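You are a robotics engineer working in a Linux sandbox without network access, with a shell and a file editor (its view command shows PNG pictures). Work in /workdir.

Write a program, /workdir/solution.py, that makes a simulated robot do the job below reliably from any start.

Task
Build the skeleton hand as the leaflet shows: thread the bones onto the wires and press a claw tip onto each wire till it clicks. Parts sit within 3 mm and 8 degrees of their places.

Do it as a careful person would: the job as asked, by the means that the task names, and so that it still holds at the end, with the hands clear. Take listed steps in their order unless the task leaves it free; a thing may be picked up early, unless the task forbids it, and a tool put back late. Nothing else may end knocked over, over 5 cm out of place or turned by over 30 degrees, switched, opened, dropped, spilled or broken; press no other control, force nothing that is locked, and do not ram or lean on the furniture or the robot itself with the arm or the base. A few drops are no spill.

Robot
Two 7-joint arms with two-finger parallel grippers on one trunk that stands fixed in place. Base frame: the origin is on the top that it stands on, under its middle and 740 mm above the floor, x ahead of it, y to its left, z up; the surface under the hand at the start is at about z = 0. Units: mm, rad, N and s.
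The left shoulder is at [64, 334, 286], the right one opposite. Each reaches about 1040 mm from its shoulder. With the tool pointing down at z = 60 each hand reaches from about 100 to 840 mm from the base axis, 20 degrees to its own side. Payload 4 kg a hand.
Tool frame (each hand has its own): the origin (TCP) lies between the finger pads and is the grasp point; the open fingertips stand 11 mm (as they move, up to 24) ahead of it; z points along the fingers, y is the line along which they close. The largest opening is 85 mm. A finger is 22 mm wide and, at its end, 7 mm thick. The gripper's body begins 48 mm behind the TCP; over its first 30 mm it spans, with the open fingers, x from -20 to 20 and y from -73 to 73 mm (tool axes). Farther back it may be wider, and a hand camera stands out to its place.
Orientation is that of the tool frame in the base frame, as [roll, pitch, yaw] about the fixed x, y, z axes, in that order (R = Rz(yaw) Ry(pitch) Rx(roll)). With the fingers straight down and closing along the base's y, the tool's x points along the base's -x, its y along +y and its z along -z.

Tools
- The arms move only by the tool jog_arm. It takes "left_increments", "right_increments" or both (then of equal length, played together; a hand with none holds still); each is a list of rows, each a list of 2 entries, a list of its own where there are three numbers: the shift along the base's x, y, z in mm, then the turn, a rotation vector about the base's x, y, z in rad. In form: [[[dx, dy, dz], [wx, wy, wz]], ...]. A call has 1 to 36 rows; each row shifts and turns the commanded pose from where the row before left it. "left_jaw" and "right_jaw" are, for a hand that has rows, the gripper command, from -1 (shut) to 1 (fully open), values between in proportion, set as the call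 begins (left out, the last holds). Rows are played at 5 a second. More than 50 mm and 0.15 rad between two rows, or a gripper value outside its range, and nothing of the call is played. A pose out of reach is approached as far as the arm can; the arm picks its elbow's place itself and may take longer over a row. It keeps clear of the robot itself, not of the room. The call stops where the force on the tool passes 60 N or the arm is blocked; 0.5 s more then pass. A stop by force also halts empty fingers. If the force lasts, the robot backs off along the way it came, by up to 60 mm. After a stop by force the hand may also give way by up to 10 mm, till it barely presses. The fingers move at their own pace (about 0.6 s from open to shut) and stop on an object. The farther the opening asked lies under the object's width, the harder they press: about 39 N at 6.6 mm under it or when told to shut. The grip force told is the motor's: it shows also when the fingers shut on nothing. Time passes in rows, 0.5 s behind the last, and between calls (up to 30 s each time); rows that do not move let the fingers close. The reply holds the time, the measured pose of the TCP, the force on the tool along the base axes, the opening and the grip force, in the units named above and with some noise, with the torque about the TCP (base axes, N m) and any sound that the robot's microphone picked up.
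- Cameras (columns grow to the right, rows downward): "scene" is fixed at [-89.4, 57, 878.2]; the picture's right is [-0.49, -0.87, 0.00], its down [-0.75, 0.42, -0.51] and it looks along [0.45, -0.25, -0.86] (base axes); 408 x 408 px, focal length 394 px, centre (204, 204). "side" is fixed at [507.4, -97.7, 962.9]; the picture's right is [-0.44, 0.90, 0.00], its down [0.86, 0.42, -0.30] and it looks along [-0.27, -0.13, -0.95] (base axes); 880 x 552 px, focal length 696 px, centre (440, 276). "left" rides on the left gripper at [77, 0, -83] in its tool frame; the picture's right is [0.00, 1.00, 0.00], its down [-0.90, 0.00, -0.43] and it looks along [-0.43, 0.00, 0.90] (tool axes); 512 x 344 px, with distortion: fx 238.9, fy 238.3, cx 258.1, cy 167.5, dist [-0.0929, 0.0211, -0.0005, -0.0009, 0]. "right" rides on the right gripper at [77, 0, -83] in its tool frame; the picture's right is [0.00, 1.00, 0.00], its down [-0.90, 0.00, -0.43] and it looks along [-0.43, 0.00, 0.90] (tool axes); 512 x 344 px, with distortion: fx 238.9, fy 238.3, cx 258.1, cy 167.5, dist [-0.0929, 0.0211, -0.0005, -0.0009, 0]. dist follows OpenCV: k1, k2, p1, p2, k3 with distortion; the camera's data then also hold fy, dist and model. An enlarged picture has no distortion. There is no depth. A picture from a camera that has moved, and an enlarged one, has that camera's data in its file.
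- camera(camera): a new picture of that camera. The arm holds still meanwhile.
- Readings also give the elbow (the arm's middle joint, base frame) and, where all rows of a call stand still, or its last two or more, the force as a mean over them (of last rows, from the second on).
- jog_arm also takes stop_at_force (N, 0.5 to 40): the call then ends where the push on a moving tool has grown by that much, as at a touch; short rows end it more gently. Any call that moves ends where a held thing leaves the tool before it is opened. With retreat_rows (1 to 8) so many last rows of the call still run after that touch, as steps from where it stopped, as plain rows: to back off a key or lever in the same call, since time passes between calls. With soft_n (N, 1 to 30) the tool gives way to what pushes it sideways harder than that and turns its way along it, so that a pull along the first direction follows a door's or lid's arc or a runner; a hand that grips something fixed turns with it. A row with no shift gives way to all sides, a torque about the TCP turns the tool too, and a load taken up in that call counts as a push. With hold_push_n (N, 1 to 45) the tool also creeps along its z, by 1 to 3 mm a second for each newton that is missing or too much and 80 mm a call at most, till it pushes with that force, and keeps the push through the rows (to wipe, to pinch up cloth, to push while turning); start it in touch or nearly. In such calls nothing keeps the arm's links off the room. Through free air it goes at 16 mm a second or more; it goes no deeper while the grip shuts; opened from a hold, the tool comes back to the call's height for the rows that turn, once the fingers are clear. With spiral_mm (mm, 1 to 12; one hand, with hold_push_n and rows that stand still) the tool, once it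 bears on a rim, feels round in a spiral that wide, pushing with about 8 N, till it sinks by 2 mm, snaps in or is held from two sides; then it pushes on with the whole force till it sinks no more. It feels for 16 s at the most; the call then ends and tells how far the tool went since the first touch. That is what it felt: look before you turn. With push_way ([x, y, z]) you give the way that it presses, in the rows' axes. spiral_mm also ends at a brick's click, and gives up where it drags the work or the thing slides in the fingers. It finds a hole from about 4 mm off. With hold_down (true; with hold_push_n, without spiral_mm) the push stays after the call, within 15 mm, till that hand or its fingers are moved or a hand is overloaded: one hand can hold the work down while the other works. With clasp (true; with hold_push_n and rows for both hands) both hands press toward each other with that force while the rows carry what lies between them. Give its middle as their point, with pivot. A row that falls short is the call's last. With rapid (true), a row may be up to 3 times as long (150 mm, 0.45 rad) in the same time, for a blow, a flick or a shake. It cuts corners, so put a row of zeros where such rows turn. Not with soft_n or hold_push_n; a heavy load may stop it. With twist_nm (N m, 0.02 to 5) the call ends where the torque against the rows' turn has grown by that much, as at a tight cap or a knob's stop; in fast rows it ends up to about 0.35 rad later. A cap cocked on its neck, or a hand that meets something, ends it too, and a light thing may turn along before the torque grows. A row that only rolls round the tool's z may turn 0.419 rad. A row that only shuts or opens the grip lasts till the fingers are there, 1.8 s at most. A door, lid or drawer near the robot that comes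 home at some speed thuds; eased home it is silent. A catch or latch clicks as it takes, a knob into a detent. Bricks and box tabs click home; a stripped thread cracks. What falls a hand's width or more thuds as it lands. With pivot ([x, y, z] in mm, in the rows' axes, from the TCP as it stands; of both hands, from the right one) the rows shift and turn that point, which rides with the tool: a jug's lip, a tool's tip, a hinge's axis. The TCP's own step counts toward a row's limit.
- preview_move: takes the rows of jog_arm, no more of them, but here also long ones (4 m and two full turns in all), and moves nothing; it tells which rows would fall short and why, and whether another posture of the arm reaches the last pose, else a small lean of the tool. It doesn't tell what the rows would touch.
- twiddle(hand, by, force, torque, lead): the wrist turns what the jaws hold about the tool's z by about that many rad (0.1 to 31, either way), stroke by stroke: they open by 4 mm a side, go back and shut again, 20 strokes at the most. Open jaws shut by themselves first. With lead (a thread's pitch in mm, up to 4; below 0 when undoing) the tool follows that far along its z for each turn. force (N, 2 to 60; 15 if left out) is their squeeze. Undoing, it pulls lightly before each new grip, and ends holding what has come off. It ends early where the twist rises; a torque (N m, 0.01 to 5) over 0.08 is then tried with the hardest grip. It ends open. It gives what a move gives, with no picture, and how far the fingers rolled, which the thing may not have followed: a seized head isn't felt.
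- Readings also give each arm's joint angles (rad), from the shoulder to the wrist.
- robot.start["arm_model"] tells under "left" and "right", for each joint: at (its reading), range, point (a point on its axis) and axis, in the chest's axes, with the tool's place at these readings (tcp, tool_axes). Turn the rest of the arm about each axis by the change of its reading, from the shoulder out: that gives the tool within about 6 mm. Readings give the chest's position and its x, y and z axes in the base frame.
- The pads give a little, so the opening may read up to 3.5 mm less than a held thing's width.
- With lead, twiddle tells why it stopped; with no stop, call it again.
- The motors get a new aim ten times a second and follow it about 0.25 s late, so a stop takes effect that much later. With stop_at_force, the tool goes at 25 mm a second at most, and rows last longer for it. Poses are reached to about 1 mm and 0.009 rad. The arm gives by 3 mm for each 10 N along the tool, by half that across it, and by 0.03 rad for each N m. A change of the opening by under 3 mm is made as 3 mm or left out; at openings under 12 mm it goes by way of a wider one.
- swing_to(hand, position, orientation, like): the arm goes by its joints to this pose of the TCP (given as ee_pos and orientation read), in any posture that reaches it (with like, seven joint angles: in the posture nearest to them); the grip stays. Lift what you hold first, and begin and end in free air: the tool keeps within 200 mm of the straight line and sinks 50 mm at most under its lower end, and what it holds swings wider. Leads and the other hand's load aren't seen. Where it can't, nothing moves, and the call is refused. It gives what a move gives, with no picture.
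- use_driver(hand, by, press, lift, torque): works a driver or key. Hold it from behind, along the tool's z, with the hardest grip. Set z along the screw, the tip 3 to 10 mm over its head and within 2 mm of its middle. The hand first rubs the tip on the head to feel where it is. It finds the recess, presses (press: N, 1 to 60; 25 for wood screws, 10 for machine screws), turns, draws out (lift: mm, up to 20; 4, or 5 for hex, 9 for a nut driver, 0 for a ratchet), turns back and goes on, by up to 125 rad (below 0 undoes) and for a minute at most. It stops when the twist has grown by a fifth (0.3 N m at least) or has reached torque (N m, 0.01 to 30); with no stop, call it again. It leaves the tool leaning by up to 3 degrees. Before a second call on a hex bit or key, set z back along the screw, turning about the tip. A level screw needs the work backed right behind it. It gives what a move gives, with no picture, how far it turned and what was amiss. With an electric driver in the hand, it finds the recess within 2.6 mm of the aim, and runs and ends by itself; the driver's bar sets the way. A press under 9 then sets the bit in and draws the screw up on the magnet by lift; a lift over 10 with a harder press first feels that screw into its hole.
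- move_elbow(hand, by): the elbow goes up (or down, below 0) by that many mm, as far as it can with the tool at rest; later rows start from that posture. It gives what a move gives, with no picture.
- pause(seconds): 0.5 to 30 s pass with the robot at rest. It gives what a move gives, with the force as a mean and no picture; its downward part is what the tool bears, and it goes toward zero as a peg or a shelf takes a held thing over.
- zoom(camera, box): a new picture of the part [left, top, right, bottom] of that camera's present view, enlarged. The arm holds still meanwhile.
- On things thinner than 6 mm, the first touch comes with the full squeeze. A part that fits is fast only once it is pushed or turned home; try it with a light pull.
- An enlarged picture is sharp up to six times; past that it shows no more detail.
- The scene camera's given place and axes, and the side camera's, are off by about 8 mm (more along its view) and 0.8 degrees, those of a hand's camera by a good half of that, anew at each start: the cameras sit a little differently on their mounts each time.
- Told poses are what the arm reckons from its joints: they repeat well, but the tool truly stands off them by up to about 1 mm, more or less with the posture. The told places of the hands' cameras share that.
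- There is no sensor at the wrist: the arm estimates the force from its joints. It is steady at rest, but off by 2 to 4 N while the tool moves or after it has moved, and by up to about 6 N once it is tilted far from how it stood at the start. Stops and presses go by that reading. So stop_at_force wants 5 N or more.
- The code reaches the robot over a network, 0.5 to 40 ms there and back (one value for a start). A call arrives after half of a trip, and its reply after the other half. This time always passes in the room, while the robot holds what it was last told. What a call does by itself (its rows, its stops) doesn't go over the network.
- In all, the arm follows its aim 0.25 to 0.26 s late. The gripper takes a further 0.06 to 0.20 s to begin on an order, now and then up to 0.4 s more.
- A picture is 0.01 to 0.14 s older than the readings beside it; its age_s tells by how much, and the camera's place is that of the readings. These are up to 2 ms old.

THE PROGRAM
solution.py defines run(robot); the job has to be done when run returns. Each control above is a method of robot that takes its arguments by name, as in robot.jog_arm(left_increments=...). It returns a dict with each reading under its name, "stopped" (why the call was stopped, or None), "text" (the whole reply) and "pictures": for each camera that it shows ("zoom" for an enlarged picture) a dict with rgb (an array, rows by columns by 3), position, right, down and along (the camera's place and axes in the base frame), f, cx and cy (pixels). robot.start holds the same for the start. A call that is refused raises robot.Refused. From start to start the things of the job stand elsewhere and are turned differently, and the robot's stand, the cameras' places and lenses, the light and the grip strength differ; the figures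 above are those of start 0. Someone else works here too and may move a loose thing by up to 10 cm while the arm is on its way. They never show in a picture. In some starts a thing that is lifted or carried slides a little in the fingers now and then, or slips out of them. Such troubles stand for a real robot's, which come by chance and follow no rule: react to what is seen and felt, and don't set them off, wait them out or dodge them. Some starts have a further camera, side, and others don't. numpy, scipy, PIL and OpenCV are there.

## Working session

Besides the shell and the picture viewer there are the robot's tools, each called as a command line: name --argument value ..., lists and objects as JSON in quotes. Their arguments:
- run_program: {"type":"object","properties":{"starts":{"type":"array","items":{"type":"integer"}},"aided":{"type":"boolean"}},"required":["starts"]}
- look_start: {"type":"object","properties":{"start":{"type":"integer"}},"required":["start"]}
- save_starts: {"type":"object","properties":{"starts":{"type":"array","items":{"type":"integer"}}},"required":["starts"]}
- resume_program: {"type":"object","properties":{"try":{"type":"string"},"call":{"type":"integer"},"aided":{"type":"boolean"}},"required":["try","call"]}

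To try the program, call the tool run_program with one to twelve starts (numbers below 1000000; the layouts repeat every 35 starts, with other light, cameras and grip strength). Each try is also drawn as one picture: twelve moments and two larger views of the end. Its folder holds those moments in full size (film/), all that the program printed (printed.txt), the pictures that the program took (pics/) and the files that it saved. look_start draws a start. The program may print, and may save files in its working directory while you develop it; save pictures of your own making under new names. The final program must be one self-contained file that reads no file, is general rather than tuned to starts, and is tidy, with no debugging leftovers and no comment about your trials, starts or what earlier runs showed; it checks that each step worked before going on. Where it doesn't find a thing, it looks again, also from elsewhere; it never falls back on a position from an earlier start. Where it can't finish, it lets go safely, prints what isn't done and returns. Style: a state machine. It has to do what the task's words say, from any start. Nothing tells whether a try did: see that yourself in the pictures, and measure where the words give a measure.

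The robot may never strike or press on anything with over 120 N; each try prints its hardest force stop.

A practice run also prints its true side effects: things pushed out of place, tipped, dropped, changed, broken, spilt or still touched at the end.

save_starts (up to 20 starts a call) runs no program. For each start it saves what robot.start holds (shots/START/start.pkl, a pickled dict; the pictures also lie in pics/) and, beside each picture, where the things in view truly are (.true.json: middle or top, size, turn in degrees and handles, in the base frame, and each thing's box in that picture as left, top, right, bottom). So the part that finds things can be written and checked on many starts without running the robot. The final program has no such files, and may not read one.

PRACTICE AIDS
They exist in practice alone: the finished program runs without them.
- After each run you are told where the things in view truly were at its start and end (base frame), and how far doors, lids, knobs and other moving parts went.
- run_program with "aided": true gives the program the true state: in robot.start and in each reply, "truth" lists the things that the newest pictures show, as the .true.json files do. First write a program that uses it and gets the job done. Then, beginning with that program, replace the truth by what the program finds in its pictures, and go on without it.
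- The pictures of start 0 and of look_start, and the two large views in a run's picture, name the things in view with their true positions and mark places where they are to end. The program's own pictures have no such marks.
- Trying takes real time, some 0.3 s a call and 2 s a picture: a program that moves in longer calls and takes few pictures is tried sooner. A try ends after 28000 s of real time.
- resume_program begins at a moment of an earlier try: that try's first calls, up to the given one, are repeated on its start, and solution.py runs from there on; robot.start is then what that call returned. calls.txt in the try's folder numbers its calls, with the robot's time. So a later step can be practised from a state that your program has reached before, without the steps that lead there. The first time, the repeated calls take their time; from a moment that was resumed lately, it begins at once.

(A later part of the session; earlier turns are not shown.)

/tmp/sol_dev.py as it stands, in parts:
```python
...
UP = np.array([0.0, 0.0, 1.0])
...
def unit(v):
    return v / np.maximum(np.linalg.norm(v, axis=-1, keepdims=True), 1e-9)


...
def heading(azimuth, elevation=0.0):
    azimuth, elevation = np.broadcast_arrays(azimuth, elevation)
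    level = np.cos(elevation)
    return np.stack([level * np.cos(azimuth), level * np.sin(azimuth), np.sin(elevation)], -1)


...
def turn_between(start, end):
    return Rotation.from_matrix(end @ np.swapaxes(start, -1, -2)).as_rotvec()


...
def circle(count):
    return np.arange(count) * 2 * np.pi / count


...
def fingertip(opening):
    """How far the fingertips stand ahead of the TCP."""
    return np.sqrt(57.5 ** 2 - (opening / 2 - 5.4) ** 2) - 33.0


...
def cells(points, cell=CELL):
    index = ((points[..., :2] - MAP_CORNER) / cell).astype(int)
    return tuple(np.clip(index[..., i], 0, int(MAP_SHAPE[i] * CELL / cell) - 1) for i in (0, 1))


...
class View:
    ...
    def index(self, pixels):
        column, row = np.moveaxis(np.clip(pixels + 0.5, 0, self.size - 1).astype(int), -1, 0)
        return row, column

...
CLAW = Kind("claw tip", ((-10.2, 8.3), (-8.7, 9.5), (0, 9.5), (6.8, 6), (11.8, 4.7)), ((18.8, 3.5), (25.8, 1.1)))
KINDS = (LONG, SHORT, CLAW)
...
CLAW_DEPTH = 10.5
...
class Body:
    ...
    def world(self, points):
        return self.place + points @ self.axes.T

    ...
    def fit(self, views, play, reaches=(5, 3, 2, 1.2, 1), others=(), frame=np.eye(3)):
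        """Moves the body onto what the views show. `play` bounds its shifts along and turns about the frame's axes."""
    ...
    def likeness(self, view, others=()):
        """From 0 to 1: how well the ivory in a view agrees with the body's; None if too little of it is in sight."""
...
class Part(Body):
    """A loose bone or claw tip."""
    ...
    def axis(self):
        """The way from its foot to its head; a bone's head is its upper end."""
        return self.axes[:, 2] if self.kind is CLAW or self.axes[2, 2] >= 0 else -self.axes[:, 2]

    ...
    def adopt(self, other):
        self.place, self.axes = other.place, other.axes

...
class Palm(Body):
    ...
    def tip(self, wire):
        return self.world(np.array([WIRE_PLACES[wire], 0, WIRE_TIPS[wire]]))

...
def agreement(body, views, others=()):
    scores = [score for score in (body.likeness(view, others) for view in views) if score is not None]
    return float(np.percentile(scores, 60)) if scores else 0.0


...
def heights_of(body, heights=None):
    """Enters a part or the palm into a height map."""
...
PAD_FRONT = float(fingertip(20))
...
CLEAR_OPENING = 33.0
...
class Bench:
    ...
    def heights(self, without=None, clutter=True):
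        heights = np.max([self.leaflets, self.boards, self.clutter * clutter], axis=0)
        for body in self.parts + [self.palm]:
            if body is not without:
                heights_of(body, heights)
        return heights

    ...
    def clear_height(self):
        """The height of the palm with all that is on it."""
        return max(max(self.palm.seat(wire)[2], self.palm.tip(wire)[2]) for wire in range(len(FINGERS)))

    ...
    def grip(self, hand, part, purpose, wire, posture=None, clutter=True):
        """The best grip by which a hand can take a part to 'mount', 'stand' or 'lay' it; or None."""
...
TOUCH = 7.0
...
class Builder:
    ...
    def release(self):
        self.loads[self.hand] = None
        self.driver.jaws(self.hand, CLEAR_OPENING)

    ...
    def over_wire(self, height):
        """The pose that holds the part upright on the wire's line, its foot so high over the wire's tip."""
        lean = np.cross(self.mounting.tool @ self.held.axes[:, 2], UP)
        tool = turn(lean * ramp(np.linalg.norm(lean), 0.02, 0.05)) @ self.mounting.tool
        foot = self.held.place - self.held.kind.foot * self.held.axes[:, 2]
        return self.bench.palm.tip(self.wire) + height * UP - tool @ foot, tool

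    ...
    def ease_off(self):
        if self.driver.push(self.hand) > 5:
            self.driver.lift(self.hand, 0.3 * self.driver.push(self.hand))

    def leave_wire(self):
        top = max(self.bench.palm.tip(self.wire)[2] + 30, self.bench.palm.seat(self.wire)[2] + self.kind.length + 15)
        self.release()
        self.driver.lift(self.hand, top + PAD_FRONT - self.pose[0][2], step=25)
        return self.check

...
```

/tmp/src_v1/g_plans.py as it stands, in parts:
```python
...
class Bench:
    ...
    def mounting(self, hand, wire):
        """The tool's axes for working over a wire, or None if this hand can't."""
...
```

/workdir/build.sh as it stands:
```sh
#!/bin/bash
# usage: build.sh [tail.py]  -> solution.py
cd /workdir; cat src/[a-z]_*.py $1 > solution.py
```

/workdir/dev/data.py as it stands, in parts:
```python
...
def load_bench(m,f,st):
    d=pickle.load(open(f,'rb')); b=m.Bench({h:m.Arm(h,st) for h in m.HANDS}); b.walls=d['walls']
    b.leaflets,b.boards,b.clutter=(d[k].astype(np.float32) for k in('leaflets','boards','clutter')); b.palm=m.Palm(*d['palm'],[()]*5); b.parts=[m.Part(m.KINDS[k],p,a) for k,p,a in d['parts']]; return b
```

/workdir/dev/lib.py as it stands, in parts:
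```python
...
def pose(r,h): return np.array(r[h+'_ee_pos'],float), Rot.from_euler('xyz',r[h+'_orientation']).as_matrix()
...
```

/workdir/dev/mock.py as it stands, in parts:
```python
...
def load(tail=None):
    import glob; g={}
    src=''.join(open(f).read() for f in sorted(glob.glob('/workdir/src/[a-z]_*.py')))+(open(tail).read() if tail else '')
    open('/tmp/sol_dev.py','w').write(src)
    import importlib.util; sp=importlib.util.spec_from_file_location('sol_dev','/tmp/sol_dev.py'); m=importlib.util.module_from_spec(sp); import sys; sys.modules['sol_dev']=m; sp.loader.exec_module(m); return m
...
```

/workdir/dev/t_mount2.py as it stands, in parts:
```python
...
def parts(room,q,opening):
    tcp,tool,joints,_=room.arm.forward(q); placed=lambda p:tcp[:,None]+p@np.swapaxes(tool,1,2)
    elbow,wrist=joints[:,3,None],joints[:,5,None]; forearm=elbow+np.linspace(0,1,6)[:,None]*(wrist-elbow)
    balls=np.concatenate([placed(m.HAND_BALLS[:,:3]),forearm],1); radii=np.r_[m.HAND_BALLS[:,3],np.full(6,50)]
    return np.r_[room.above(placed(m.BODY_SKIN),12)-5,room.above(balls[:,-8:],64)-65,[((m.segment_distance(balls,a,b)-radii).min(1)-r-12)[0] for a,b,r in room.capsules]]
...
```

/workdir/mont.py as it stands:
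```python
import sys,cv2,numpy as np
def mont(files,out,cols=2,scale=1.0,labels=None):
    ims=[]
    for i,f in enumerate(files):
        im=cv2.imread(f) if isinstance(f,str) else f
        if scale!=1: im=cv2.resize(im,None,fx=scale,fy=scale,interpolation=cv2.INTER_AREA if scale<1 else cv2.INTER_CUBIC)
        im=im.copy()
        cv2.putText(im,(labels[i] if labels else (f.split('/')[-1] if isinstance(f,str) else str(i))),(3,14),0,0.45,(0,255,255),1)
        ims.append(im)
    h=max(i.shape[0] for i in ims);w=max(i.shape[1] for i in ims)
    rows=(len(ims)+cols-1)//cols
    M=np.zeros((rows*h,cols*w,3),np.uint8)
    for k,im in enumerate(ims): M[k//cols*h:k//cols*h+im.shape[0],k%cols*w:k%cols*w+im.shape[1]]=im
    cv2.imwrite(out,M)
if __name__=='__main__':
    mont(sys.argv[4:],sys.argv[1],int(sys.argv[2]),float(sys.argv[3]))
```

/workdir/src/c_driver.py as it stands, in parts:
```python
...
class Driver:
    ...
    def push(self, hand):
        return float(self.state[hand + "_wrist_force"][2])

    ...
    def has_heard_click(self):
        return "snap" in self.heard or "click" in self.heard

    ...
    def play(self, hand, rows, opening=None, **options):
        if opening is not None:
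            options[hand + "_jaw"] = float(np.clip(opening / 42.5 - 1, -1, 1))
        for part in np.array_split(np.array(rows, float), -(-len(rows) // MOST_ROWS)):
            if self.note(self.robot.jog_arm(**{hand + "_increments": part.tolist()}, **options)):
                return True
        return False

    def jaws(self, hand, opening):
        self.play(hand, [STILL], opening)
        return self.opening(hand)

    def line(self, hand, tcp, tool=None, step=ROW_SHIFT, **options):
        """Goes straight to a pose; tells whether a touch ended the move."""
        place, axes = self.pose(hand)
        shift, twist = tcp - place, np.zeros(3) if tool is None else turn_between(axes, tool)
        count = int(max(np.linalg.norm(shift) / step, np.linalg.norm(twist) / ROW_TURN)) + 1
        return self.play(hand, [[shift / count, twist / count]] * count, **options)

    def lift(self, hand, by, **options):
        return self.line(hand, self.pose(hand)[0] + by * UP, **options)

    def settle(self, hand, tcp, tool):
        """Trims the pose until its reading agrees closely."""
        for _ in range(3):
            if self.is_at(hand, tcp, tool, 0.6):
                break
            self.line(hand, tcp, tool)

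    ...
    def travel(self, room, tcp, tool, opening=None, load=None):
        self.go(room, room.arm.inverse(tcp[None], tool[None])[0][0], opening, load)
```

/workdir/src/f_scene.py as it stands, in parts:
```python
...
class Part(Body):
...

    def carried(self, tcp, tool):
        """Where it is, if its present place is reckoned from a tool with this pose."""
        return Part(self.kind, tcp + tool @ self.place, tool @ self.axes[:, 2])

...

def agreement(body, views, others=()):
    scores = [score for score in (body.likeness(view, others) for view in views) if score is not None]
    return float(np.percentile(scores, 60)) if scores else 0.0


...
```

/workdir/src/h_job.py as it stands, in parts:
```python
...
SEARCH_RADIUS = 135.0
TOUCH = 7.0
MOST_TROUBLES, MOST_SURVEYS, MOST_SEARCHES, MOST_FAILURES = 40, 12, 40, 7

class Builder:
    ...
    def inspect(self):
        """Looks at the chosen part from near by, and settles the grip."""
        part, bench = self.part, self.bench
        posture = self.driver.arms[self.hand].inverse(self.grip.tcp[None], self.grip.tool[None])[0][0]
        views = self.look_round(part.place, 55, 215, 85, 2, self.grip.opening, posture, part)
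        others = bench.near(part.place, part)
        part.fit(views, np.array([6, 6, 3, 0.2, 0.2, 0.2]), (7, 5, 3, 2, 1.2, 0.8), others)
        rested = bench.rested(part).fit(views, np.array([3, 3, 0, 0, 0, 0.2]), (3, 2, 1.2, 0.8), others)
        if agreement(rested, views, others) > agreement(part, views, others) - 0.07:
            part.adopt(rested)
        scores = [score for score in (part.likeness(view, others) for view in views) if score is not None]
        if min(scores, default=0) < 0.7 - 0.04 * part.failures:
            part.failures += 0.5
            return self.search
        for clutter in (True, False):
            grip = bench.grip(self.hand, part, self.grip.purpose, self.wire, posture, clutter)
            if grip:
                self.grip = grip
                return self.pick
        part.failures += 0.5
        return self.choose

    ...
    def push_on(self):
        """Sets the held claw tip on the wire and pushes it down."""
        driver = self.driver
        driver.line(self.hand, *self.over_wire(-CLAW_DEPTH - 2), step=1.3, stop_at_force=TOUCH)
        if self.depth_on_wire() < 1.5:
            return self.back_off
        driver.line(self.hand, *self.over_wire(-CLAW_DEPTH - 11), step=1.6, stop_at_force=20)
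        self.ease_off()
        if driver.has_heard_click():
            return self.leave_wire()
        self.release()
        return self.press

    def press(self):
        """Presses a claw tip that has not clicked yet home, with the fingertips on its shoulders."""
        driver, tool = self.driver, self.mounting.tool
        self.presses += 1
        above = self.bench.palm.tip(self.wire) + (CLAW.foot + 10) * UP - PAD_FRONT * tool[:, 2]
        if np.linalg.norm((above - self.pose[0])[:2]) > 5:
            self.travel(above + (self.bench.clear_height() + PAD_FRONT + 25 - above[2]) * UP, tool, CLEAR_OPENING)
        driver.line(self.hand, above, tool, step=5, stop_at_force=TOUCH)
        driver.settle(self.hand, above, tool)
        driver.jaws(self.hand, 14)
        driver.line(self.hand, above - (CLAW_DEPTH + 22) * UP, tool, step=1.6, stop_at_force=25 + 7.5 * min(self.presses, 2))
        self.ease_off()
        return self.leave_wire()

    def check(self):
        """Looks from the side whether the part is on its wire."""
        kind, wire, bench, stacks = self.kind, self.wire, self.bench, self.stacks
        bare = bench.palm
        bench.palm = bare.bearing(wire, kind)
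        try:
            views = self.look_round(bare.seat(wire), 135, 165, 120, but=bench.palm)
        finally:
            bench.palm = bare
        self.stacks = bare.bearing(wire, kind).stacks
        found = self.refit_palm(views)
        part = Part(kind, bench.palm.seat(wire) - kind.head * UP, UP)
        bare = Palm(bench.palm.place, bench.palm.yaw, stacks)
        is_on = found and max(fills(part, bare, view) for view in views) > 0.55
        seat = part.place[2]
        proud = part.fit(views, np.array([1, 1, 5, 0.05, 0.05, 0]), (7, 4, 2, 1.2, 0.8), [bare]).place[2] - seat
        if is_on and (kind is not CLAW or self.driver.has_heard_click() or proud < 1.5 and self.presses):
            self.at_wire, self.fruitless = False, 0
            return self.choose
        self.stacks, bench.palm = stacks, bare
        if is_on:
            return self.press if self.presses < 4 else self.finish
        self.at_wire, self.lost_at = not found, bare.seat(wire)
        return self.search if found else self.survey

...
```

View /workdir/v/a.png

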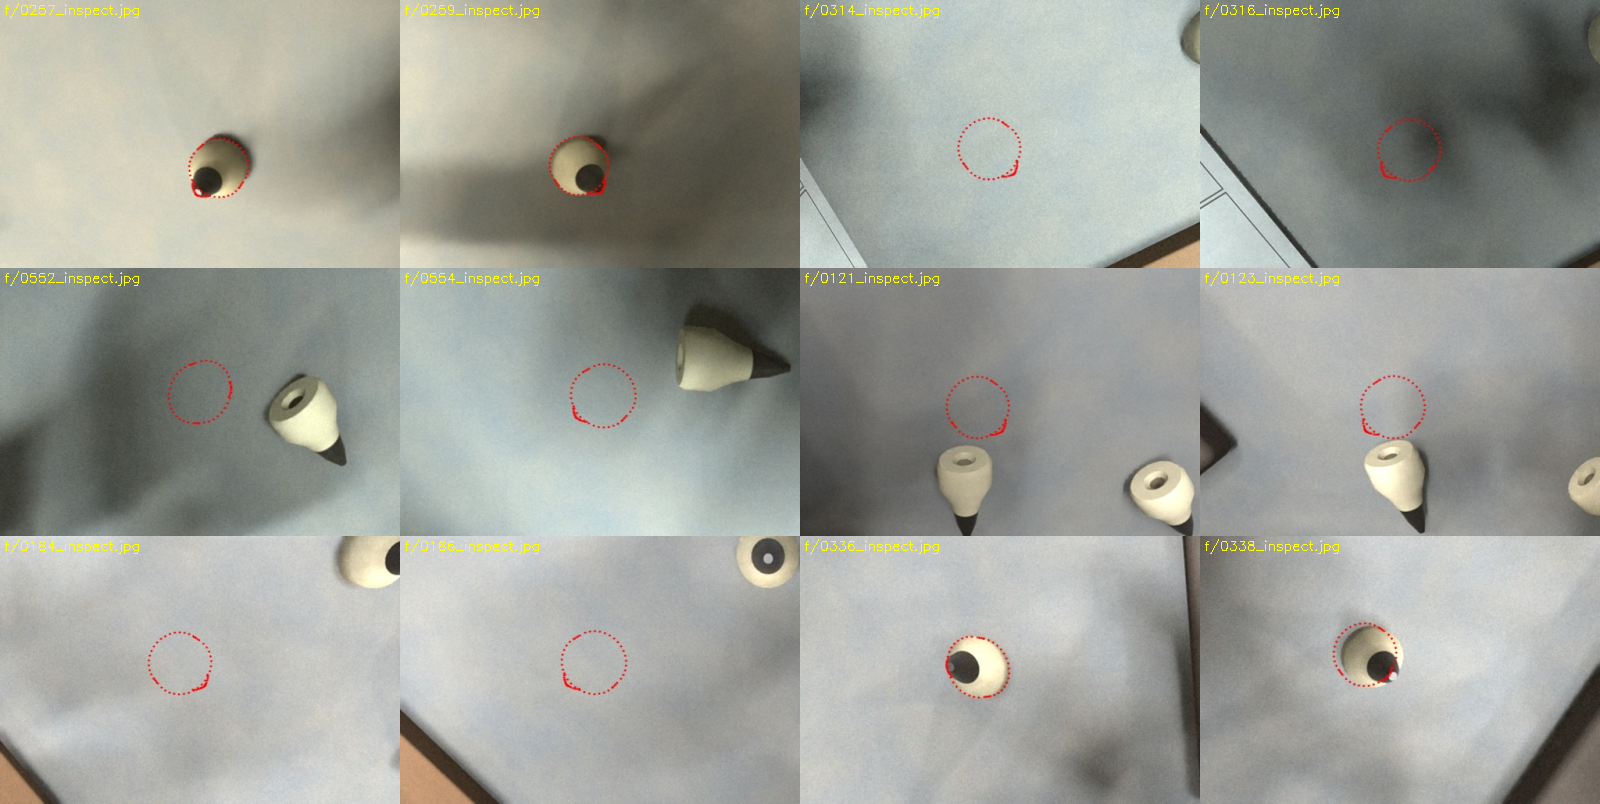

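```bash
cd /workdir; cat > /tmp/e1.py <<'EOF'
from dev.ed import ed
ed('h', '''        part.fit(views, np.array([6, 6, 3, 0.2, 0.2, 0.2]), (7, 5, 3, 2, 1.2, 0.8), others)
        rested = bench.rested(part).fit(views, np.array([3, 3, 0, 0, 0, 0.2]), (3, 2, 1.2, 0.8), others)
        if agreement(rested, views, others) > agreement(part, views, others) - 0.07:
            part.adopt(rested)
        scores = [score for score in (part.likeness(view, others) for view in views) if score is not None]
        if min(scores, default=0) < 0.7 - 0.04 * part.failures:
            part.failures += 0.5
            return self.search
''', '''        part.refind(views, np.array([6, 6, 3, 0.2, 0.2, 0.2]), 7 * heading(circle(5)), others)
        rested = bench.rested(part).fit(views, np.array([3, 3, 0, 0, 0, 0.2]), (3, 2, 1.2, 0.8), others)
        if agreement(rested, views, others) > agreement(part, views, others) - 0.07:
            part.adopt(rested)
        if agreement(part, views, others, 40) < 0.7 - 0.04 * part.failures:
            part.failures += 0.5
            return self.search
''',
'''        driver.line(self.hand, *self.over_wire(-CLAW_DEPTH - 11), step=1.6, stop_at_force=20)
        self.ease_off()
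        if driver.has_heard_click():
            return self.leave_wire()
        self.release()
        return self.press
''', '''        tcp, tool = self.over_wire(-CLAW_DEPTH - 11)
        inward = unit((driver.arms[self.hand].shoulder - tcp) * (1, 1, 0))
        driver.line(self.hand, tcp + OUTWARD_GIVE * inward, tool, step=1.6, stop_at_force=HELD_PUSH)
        self.ease_off()
        return self.leave_wire()
''',
'''        """Presses a claw tip that has not clicked yet home, with the fingertips on its shoulders."""
        driver, tool = self.driver, self.mounting.tool
        self.presses += 1
        above = self.bench.palm.tip(self.wire) + (CLAW.foot + 10) * UP - PAD_FRONT * tool[:, 2]
        if np.linalg.norm((above - self.pose[0])[:2]) > 5:
            self.travel(above + (self.bench.clear_height() + PAD_FRONT + 25 - above[2]) * UP, tool, CLEAR_OPENING)
        driver.line(self.hand, above, tool, step=5, stop_at_force=TOUCH)
        driver.settle(self.hand, above, tool)
        driver.jaws(self.hand, 14)
        driver.line(self.hand, above - (CLAW_DEPTH + 22) * UP, tool, step=1.6, stop_at_force=25 + 7.5 * min(self.presses, 2))
        self.ease_off()
        return self.leave_wire()
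''', '''        """Sets the shut fingertips on the claw's point, guides it over the wire and presses till it clicks."""
        driver, tool, point = self.driver, self.mounting.tool, self.part.world(CLAW.head * UP)
        self.presses += 1
        has_clicked, touch = driver.has_heard_click(), point - fingertip(0) * tool[:, 2]
        self.travel(touch + 30 * UP, tool, 0, heights_of(self.part, self.bench.heights()))
        driver.line(self.hand, touch + 9 * UP, tool)
        driver.settle(self.hand, touch + 9 * UP, tool)
        if driver.line(self.hand, touch - 14 * UP, tool, step=1.3, stop_at_force=TOUCH):
            goal = self.pose[0] + self.bench.palm.tip(self.wire) - point
            driver.lift(self.hand, -PRESS_STEP)
            for _ in range(14):
                tcp, axes = self.pose
                driver.play(self.hand, [[((goal - tcp) * (0.7, 0.7, 0) - PRESS_STEP * UP) / 2, turn_between(axes, tool) / 4]] * 2)
                if driver.has_heard_click() and (not has_clicked or driver.push(self.hand) > 22) or driver.push(self.hand) > HARDEST_PUSH:
                    break
        driver.lift(self.hand, 0.6 * driver.push(self.hand) + 35, step=8)
        return self.check
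''',
'''        if is_on and (kind is not CLAW or self.driver.has_heard_click() or proud < 1.5 and self.presses):
            self.at_wire, self.fruitless = False, 0
            return self.choose
        self.stacks, bench.palm = stacks, bare
''', '''        has_clicked, is_true = self.driver.has_heard_click(), proud < 1.8 and part.axis[2] > np.cos(0.07)
        if is_on and (kind is not CLAW or has_clicked and (is_true or self.presses > 1) or is_true and self.presses > 1):
            self.at_wire, self.fruitless = False, 0
            return self.choose
        self.stacks, bench.palm, self.part = stacks, bare, part
''',
'return self.press if self.presses < 4 else self.finish', 'return self.press if self.presses < MOST_PRESSES else self.finish',
'''TOUCH = 7.0
MOST_TROUBLES, MOST_SURVEYS, MOST_SEARCHES, MOST_FAILURES = 40, 12, 40, 7''',
'''TOUCH, HELD_PUSH, HARDEST_PUSH = 7.0, 20.0, 47.0
PRESS_STEP, OUTWARD_GIVE = 4.0, 2.0
MOST_TROUBLES, MOST_SURVEYS, MOST_SEARCHES, MOST_FAILURES, MOST_PRESSES = 40, 12, 40, 7, 6''')
ed('f', '''def agreement(body, views, others=()):
    scores = [score for score in (body.likeness(view, others) for view in views) if score is not None]
    return float(np.percentile(scores, 60)) if scores else 0.0''', '''def agreement(body, views, others=(), percentile=60):
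    scores = [score for score in (body.likeness(view, others) for view in views) if score is not None]
    return float(np.percentile(scores, percentile)) if scores else 0.0''',
'''    def carried(self, tcp, tool):''', '''    def refind(self, views, play, shifts, others=(), frame=np.eye(3)):
        """Fits it to some views; where that doesn't suit them well, also from places a little aside."""
        trials = []
        for shift in np.vstack([np.zeros(3), shifts]):
            part = Part(self.kind, self.place + frame @ shift, self.axes[:, 2]).fit(views, play, (5, 3, 2, 1.2, 0.8, 0.8), others, frame)
            trials.append((agreement(part, views, others, 30) + 0.04 * (not trials), part))
            if trials[0][0] > 0.9:
                break
        self.adopt(max(trials, key=lambda trial: trial[0])[1])
        return self

    def carried(self, tcp, tool):''')
EOF
./py /tmp/e1.py 2>&1 || PYTHONPATH=. ./py /tmp/e1.py; cat py; cat dev/plan_all.py dev/why.py dev/lib.py 2>/dev/null | head -120; ls /tmp/bench*.pkl
```

```text
#!/bin/bash
cd /workdir; PYTHONPATH=/workdir:$PYTHONPATH OMP_NUM_THREADS=1 OPENBLAS_NUM_THREADS=1 exec python "$@"
from dev.data import *
m=load(); from dev.why import why; np.set_printoptions(suppress=True,precision=2)
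def bench_of(s):
    f=f'/tmp/bench{s}.pkl'; st=pickle.load(open(f'shots/{s}/start.pkl','rb'))
    if not os.path.exists(f):
        st,eyes,groups,fing,pts=survey(m,s); G=groups['right']+groups['left']; V=[v for g in G for v in g]
        walls=m.find_walls(G); lf=m.find_leaflets(pts); votes=m.Votes(V,(20,walls[1]+22),(walls[0]-22,600),lf); palm=m.find_palm(votes,V,[()]*5); parts=m.find_parts(votes,V,palm,[]); b,c=m.find_clutter(G,parts+[palm],lf)
        pickle.dump(dict(walls=walls,leaflets=lf,boards=b,clutter=c,palm=(palm.place,palm.yaw),parts=[(m.KINDS.index(p.kind),p.place,p.axis) for p in parts]),open(f,'wb'))
    return load_bench(m,f,st)
for s in map(int,sys.argv[1:]):
    b=bench_of(s); b.parts=[b.rested(p) for p in b.parts]; t=time.time()
    print(s,'mount',{h:''.join('-x'[bool(b.mountings(h,w))] for w in range(5)) for h in m.HANDS}); out=[]
    for p in b.parts:
        r=''
        for purpose in('mount','stand','lay'):
            for h in m.HANDS:
                g=b.grip(h,p,purpose,2)
                if g: r+=f' {h[0]}{purpose[0]}{g.opening:.0f}/{np.degrees(np.arcsin(g.tool[2,0])):.0f}'
            if r: break
        if not r and os.environ.get("WHY"): why(m,b,p)
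        out.append(p.kind.name[0]+('^' if p.stands else '_')+(r or f' NONE{p.place.round()}'))
    print('   ',' | '.join(out),'%.0fs'%(time.time()-t))
def why(m,b,p):
    import numpy as np
    print('  WHY',p.kind.name,p.place,p.axis,'bottom %.1f'%p.bottom())
    rows=m.cross_grips(p,p.stands)
    for t in np.unique(rows[:,4]):
        r=rows[rows[:,4]==t]; tools=m.tool_axes(r[:,3],r[:,4]); o=''
        for h in m.HANDS:
            room=b.room(h,b.heights(p)); q,sl=room.arm.inverse(r[:,:3],tools); ok=sl>0.03
            if not ok.any(): o+=f' {h[0]} kin |'; continue
            g=room.gaps(q[ok],2*p.kind.radius+7); tcp=r[ok,:3]
            f=room.above(tcp[:,None]+m.finger_skin(2*p.kind.radius+7)@np.swapaxes(tools[ok],1,2),2)-1
            o+=f' {h[0]} hand {g[0].max():.1f} fing {f.max():.1f} oth {g[1].max():.0f} all {np.minimum(*g).max():.1f} |'
        if abs(t)<.7 or abs(t)>.9: print('     ',round(np.degrees(t)),len(r),o)
import numpy as np, os, time, sys, pickle
from scipy.spatial.transform import Rotation as Rot
def pose(r,h): return np.array(r[h+'_ee_pos'],float), Rot.from_euler('xyz',r[h+'_orientation']).as_matrix()
def tool(yaw,tilt=0):
    return Rot.from_euler('z',yaw).as_matrix()@Rot.from_euler('y',tilt).as_matrix()@np.diag([-1.,1,-1])
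CAM=np.array([77.,0,-83])
class B:
    def __init__(s,robot):
        s.r=robot; s.last=robot.start; s.log=[]
        s.cmd={h:pose(s.last,h) for h in('left','right')}
    def rows(s,h,p,Rm,step=45):
        p0,R0=s.cmd[h]
        d=np.array(p,float)-p0; w=Rot.from_matrix(Rm@R0.T).as_rotvec()
        n=max(1,int(np.ceil(max(np.linalg.norm(d)/step,np.linalg.norm(w)/0.14))))
        return [[list(d/n),list(w/n)]]*n
    def move(s,h,p,Rm=None,step=45,jaw=None,**kw):
        if Rm is None: Rm=s.cmd[h][1]
        rows=s.rows(h,p,Rm,step)
        t=time.time()
        if jaw is not None: kw[h+'_jaw']=jaw
        s.last=s.r.jog_arm(**{h+'_increments':rows},**kw)
        s.cmd[h]=(np.array(p,float),Rm)
        pp,RR=pose(s.last,h)
        if np.linalg.norm(pp-p)>4 or s.last['stopped']: s.cmd[h]=(pp,RR)
        print(h,np.round(p,1),'->',s.last[h+'_ee_pos'],'dR %.3f'%Rot.from_matrix(RR@Rm.T).magnitude(),s.last['stopped'],'F',s.last[h+'_wrist_force'],'w',s.last[h+'_gripper_width'],s.last[h+'_grip_force'],'q',s.last[h+'_joint angles'],'t',s.last['time'],round(time.time()-t,1),s.extra())
        return s.last
    def extra(s):
        return [l for l in s.last['text'].split('\n') if not l.startswith(('left','right','time','chest','truth'))]
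    def jaw(s,h,w,n=4):
        s.last=s.r.jog_arm(**{h+'_increments':[[[0,0,0],[0,0,0]]]*n,h+'_jaw':float(np.clip(w/42.5-1,-1,1))})
        print('jaw',w,s.last[h+'_gripper_width'],s.last[h+'_grip_force'],s.last[h+'_wrist_force'],s.last['time'],s.extra())
    def pic(s,c,tag=''):
        r=s.r.camera(camera=c); p=r['pictures'][c]; s.keep(r,p,tag,c); return p
    def keep(s,r,p,tag,c):
        s.log.append(dict(tag=tag,cam=c,pic=p,state={k:v for k,v in s.last.items() if k not in('pictures','text')},reply={k:v for k,v in r.items() if k not in('pictures','text')}))
    def zoomat(s,c,X,size,tag=''):
        import cv2
        if c in('left','right'):
            p,R=pose(s.last,c); P=s.r.start['pictures'][c]
            Rc=R@np.array([[0,1,0],[-.903,0,-.43],[-.43,0,.903]]).T; o=p+R@CAM
        else:
            P=s.r.start['pictures'][c]; Rc=np.array([P['right'],P['down'],P['along']]).T; o=P['position']
        x=Rc.T@(np.array(X)-o); u=x[:2]/x[2]; 
        if 'dist' in P: r2=u@u; u=u*(1+P['dist'][0]*r2+P['dist'][1]*r2*r2)
        u=u*P['f']+[P['cx'],P['cy']]; H,W=P['rgb'].shape[:2]; hh=min(size/x[2]*P['f']/2,H/2); hw=hh*W/H
        u=np.clip(u,[hw,hh],[W-hw,H-hh])
        r=s.r.zoom(camera=c,box=[float(u[0]-hw),float(u[1]-hh),float(u[0]+hw),float(u[1]+hh)]); p=r['pictures']['zoom']; s.keep(r,p,tag,c); return p
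    def save(s): pickle.dump(s.log,open('log.pkl','wb'))
RC=np.array([[0,1,0],[-.903,0,-.43],[-.43,0,.903]]).T
def lookat(X,yaw,tilt,dist,up=0.0):
    R=tool(yaw,tilt); Rc=R@RC
    d=Rc@np.array([0,-up,1.]); d/=np.linalg.norm(d)
    return np.array(X)-dist*d-R@CAM,R
from kin import Chain
def swing(b,h,p,R,verbose=True):
    ch=Chain(b.r.start,h); q0=np.array(b.last[h+'_joint angles']); sg=1 if h=='left' else -1
    seeds=[q0]+[np.r_[np.arctan2(p[1]-330*sg,p[0]-60)*-1,0.4,0,1.4,0,1.3,a] for a in(-2,0,2)]
    q,e=ch.ik(np.array(p,float),R,seeds); c=np.abs(q-q0).sum(1)*.2+np.abs(q[:,2])+1e3*e; k=np.argmin(c); q=q[k]
    t=time.time(); t0=b.last['time']
    try: b.last=b.r.swing_to(hand=h,position=[float(v) for v in p],orientation=[float(v) for v in Rot.from_matrix(R).as_euler('xyz')],like=[float(v) for v in q])
    except b.r.Refused as ex: print('REFUSED',p,q.round(2),e[k],ex); return False
    pp,RR=pose(b.last,h); b.cmd[h]=(np.array(p,float),R); qa=np.array(b.last[h+'_joint angles']); x,M,_,_=ch.fk(qa)
    if verbose: print('swing',h,np.round(p),'err',(pp-p).round(1),'%.3f'%Rot.from_matrix(RR@R.T).magnitude(),'dq %.2f'%np.abs(q-q0).max(),'qerr %.3f'%np.abs(qa-q).max(),'fk',(x[0]-pp).round(1),'%.4f'%Rot.from_matrix(RR@M[0].T).magnitude(),'ik %.4f'%e[k],'dt %.1f'%(b.last['time']-t0),round(time.time()-t,1),b.last['stopped'],b.extra())
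    return True
def tiles(b,h,tag):
    b.pic(h,tag+' full')
    for box in ([0,0,256,172],[256,0,512,172],[0,150,256,322],[256,150,512,322],[128,70,384,242]):
        r=b.r.zoom(camera=h,box=box); b.keep(r,r['pictures']['zoom'],tag,h)
/tmp/bench0.pkl
/tmp/bench1.pkl
/tmp/bench10.pkl
/tmp/bench12.pkl
/tmp/bench2.pkl
/tmp/bench21.pkl
/tmp/bench25.pkl
/tmp/bench27.pkl
/tmp/bench29.pkl
/tmp/bench7.pkl
/tmp/bench8.pkl
/tmp/bench9.pkl
```

```bash
cd /workdir; cat dev/data.py | tail -32; cat > dev/benches.py <<'EOF'
from dev.data import *
import zlib, io, glob
def bench_of(m,s):
    st=pickle.load(open(f'shots/{s%35}/start.pkl','rb')); f=f'/tmp/bench{s}.pkl'
    if not os.path.exists(f):
        g=sorted(glob.glob(f'runs/*_start{s}/snap/*_choose.pkl')); d=g[-1].split('/')[1]; g=[x for x in g if d in x][0]
        class U(pickle.Unpickler):
            def persistent_load(u,i): return getattr(m,i[2:]) if i[0]=='g' else m.KINDS[int(i[2:])] if i[0]=='k' else None
        b=U(io.BytesIO(zlib.decompress(open(g,'rb').read()))).load()[2]['bench']
        pickle.dump(dict(walls=b.walls,leaflets=b.leaflets,boards=b.boards,clutter=b.clutter,palm=(b.palm.place,b.palm.yaw),parts=[(m.KINDS.index(p.kind),p.place,p.axis) for p in b.parts]),open(f,'wb'))
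    b=load_bench(m,f,st); b.parts=[b.rested(p) for p in b.parts]; return b
def draw(m,b,c,r=130,text=''):
    H=b.heights(); i,j=m.cells(np.array(c)); n=r//2; W=np.pad(H,n)[i:i+2*n,j:j+2*n]
    im=cv2.applyColorMap(np.clip(np.sqrt(W/270)*255,0,255).astype(np.uint8),cv2.COLORMAP_TURBO)
    X=np.pad(m.MAP_X,n,mode='edge')[i:i+2*n,j:j+2*n]; Y=np.pad(m.MAP_Y,n,mode='edge')[i:i+2*n,j:j+2*n]
    im[(X>b.walls[0])|(Y<b.walls[1])]=255; im[np.pad(b.clutter,n)[i:i+2*n,j:j+2*n]>0]//=2
    im=cv2.resize(np.ascontiguousarray(im[::-1,::-1]),None,fx=3,fy=3,interpolation=cv2.INTER_NEAREST); cv2.putText(im,text,(3,14),0,.5,(255,255,255)); cv2.circle(im,(3*n,3*n),3,(255,255,255),-1)
    return im
EOF
cat > dev/plan_all.py <<'EOF'
from dev.benches import *
m=load(); from dev.why import why; np.set_printoptions(suppress=True,precision=2); ims=[]
for s in map(int,sys.argv[1:]):
    b=bench_of(m,s); t=time.time(); out=[]
    for kind in m.KINDS:
      for sweep in range(5):
        left=[p for p in b.parts if p.kind is kind]; n=len(left)
        for p in left:
            g=next(filter(None,(b.grip(h,p,purpose,2,clutter=c) for c in (True,False) for purpose in('mount','stand','lay') for h in m.HANDS)),None)
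            if g: b.parts.remove(p); out.append(f"{kind.name[0]}{'^' if p.stands else '_'}{g.hand[0]}{g.purpose[0]}{g.opening:.0f}/{np.degrees(np.arcsin(g.tool[2,0])):.0f}")
        if n==len([p for p in b.parts if p.kind is kind]): break
      for p in [p for p in b.parts if p.kind is kind]:
        out.append(f'NONE{kind.name[0]}{p.place.round()}'); ims.append(draw(m,b,p.place,text=f'{s} {kind.name[0]} {p.place.round()} {p.axis.round(1)}'))
        if os.environ.get("WHY"): why(m,b,p)
      b.parts=[p for p in b.parts if p.kind is not kind]
    print(s,' '.join(out),'%.0fs'%(time.time()-t))
if ims:
    ims+=[0*ims[0]]*(-len(ims)%4); cv2.imwrite('v/a.png',np.vstack([np.hstack(ims[i:i+4]) for i in range(0,len(ims),4)]))
EOF
./build.sh; ./py dev/plan_all.py 0 1 2 3 4 5 6 7 8 9 10 12 21 25 27 29
```

```text
    return list(th.values())
def draw(m,v,bodies,c=None,size=None,k=3,out=300):
    im=cv2.resize(v.rgb[:,:,::-1],None,fx=k,fy=k,interpolation=cv2.INTER_CUBIC); im=cv2.convertScaleAbs(im,alpha=min(3,200/np.percentile(im,99)))
    for b in bodies:
        for u in b.outline(v,np.zeros(v.size[::-1],np.uint8))[1]: cv2.circle(im,tuple((((u+.5)*k-.5)*8).astype(int)),8,(0,0,255),-1,cv2.LINE_AA,3)
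    if c is None: return im
    u=(v.project(c)+.5)*k; r=size*v.scale(c)*k/2; f=out/(2*r)
    return cv2.warpAffine(im,np.array([[f,0,-(u[0]-r)*f],[0,f,-(u[1]-r)*f]]),(out,out),flags=cv2.INTER_AREA)
def probe(m,run,start,mount=None):
    L=pickle.load(open(f'/workdir/runs/{run}_start{start}/log.pkl','rb')); st=pickle.load(open(f'/workdir/shots/{start}/start.pkl','rb'))
    eye=m.Eye(st['pictures']['right']); eye.mount=np.array([5.1,-1.3,0,4.2,4,-1.3]) if mount is None else mount; eye.bench=np.float32([4.76,0,.063]); V=[]
    for e in L:
        if 'dist' in e['pic']: continue
        s=e['state']; h=e['cam']; v=m.View(eye,e['pic'],np.array(s[h+'_ee_pos']),Rotation.from_euler('xyz',s[h+'_orientation']).as_matrix(),s[h+'_gripper_width']); v.tag=e['tag']; V.append(v)
    return V
NAMES={'long finger bone':'long bone','short finger bone':'short bone','claw tip':'claw tip'}
def compare(m,parts,T):
    out=[]; used=set()
    for t in T:
        if t['name'] not in NAMES: continue
        c=np.array(t['centre']); mid=lambda p:(p.skin().max(0)+p.skin().min(0))/2 if 0 else p.place+p.axes[:,2]*(p.kind.head-p.kind.foot)/2
        p=min(parts,key=lambda p:np.linalg.norm(mid(p)-c)); e=mid(p)-c; tilt=np.degrees(np.arccos(p.axis[2])); tt=t['tilt'] if p.kind is m.CLAW else min(t['tilt'],180-t['tilt'])
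        bad=np.linalg.norm(e)>3.5 or p.kind.name!=NAMES[t['name']] or abs(tilt-tt)>8
        out.append((np.linalg.norm(e),abs(tilt-tt),getattr(p,'score',0)))
        if bad: print('    BAD',t['name'],c,t['tilt'],'->',p.kind.name,e.round(1),round(tilt),round(getattr(p,'score',0),2))
    return np.array(out)
def mapim(m,H,walls):
    im=cv2.applyColorMap((255*np.sqrt(H.clip(0,270)/270)).astype(np.uint8),cv2.COLORMAP_TURBO); im[(m.MAP_X>walls[0])|(m.MAP_Y<walls[1])]//=2
    return im[240:620,50:760][::-1,::-1]
def load_bench(m,f,st):
    d=pickle.load(open(f,'rb')); b=m.Bench({h:m.Arm(h,st) for h in m.HANDS}); b.walls=d['walls']
    b.leaflets,b.boards,b.clutter=(d[k].astype(np.float32) for k in('leaflets','boards','clutter')); b.palm=m.Palm(*d['palm'],[()]*5); b.parts=[m.Part(m.KINDS[k],p,a) for k,p,a in d['parts']]; return b
0 l^lm36/0 l^rm36/0 l^rm36/0 l^lm36/0 l^rm36/0 s^rm36/0 s^rm36/0 s^lm36/0 s^rs36/-35 c_rl34/0 c_rl34/-35 c_rl34/-20 c_rl34/0 NONEc[291. -63.   9.] 4s
1 l_ls36/-45 l_rs36/-35 l^rm36/0 l^rm36/0 l^lm36/0 s^rs36/-20 s^rm36/0 s^rm36/0 s^lm36/0 c_rl34/-40 c_rs34/-45 c_rl26/0 c_ls34/-45 NONEc[ 273. -336.    9.] 4s
2 l^rm36/-11 l^rm36/-11 l^rm36/-11 l^rm36/-11 l^rm36/-11 s^rm36/-11 s^rm36/-11 s^rm36/-11 s^rm36/-11 c_rl34/-10 c_rl34/-10 c_rl34/-10 c_rs26/-45 NONEc[ 237. -349.    9.] 4s
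3 l^rm36/0 l^rm36/0 l^rm36/0 l^rm36/0 NONEl[ 465. -284.   10.] s^rm36/0 s^rm36/0 s^rm36/0 s^rm36/0 c_rl34/-20 3s
4 l^lm36/0 l^rm36/0 l^rm36/0 l^rm36/0 l^rm36/0 s^lm36/0 s^rm36/0 s^rm36/0 s^rm36/0 c_rs34/-45 c_rl34/-35 c_rl34/-10 c_rl34/0 c_ll34/10 3s
5 l^rs36/0 l^rs36/-20 l^rm36/0 l^rm36/0 l^rm36/0 s^rm36/0 s^rm36/0 s^rm36/0 s^rm36/0 c_rs34/55 c_rl34/0 c_rl34/0 c_rs34/-45 c_rl34/10 4s
6 l^rm36/0 l^rm36/0 l^lm36/0 l^rs36/-20 l^rm36/0 s^rm36/0 s^rm36/0 s^rm36/0 s^rm36/0 c_rl34/10 c_rl34/-20 c_rl34/-10 c_rs34/-45 c_rl34/-40 3s
7 l^rm36/0 l^rm36/0 l^rm36/0 l^rm36/0 NONEl[ 463. -385.   10.] s^lm36/0 s^lm36/0 s^rm36/0 s^rm36/0 c_rl34/-10 c_rl26/-10 c_rl34/-10 c_rl34/-20 NONEc[250. -54.   9.] 5s
8 l_rs36/-35 l^rs36/-20 l^rm36/0 l^rm36/0 l_rs36/-40 s_rs36/-35 s^rm36/0 s^rm36/0 s^rm36/0 c_rl34/-10 c_rs34/-45 c_rl34/0 c_rs34/55 c_rl34/0 4s
9 l^rm36/0 l^rm36/0 l^lm36/0 l^rm36/0 NONEl[ 413. -234.   13.] s^rs36/-40 s^rm36/0 s^rm36/0 s^lm36/0 c_rl34/0 c_rl34/-10 c_rl34/0 NONEc[ 404. -298.    9.] NONEc[159.   5.   9.] 7s
10 l^rs36/10 l^rm36/0 l^rm36/0 l^rm36/0 l^rm36/0 s^rm36/0 s^rm36/0 s^rm36/0 s^rm36/0 c_rl34/0 c_rs34/-45 c_ls34/-45 c_rl34/-20 NONEc[491. -70.  21.] 4s
12 l^lm36/0 l^rm36/0 l^rm36/0 l^rm36/0 l^rm36/0 s^rm36/0 s^rm36/0 s^lm36/0 s^rm36/0 c_rl34/0 c_rs34/-45 c_rl34/0 c_rl34/-20 c_rl34/-20 3s
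21 l^lm36/0 l^rm36/0 l^rm36/0 l^rm36/0 l^rm36/0 s^lm36/0 s_ls36/-35 s^rs36/-45 s^rm36/0 c_ll34/0 c_rl34/0 c_rs34/55 c_rl34/-40 c_rl34/-10 4s
25 l^rs36/-20 l^rm36/0 l^rm36/0 l^rm36/0 l^rm36/0 s^lm36/0 s^rm36/0 s_rs36/-35 s^rm36/0 c_rs34/-45 c_rs34/-45 c_rs34/55 c_rs34/-45 NONEc[357. -19.   9.] 4s
27 l^rm36/0 l^rm36/0 l^rm36/0 l^rm36/0 l^lm36/0 s^rm36/0 s^rm36/0 s^rm36/0 s^rm36/0 c_ll34/-20 c_rl34/10 c_rs34/-45 c_rs34/-45 c_rl34/20 3s
29 l^rm36/0 l^rm36/0 l^lm36/0 l^rs36/-20 l_rl36/0 s_rs36/-35 s^rm36/0 s^rm36/0 s^rm36/0 c_ll34/0 c_ll34/0 c_rl34/-10 c_rl34/-10 NONEc[ 283. -281.    9.] 5s
```

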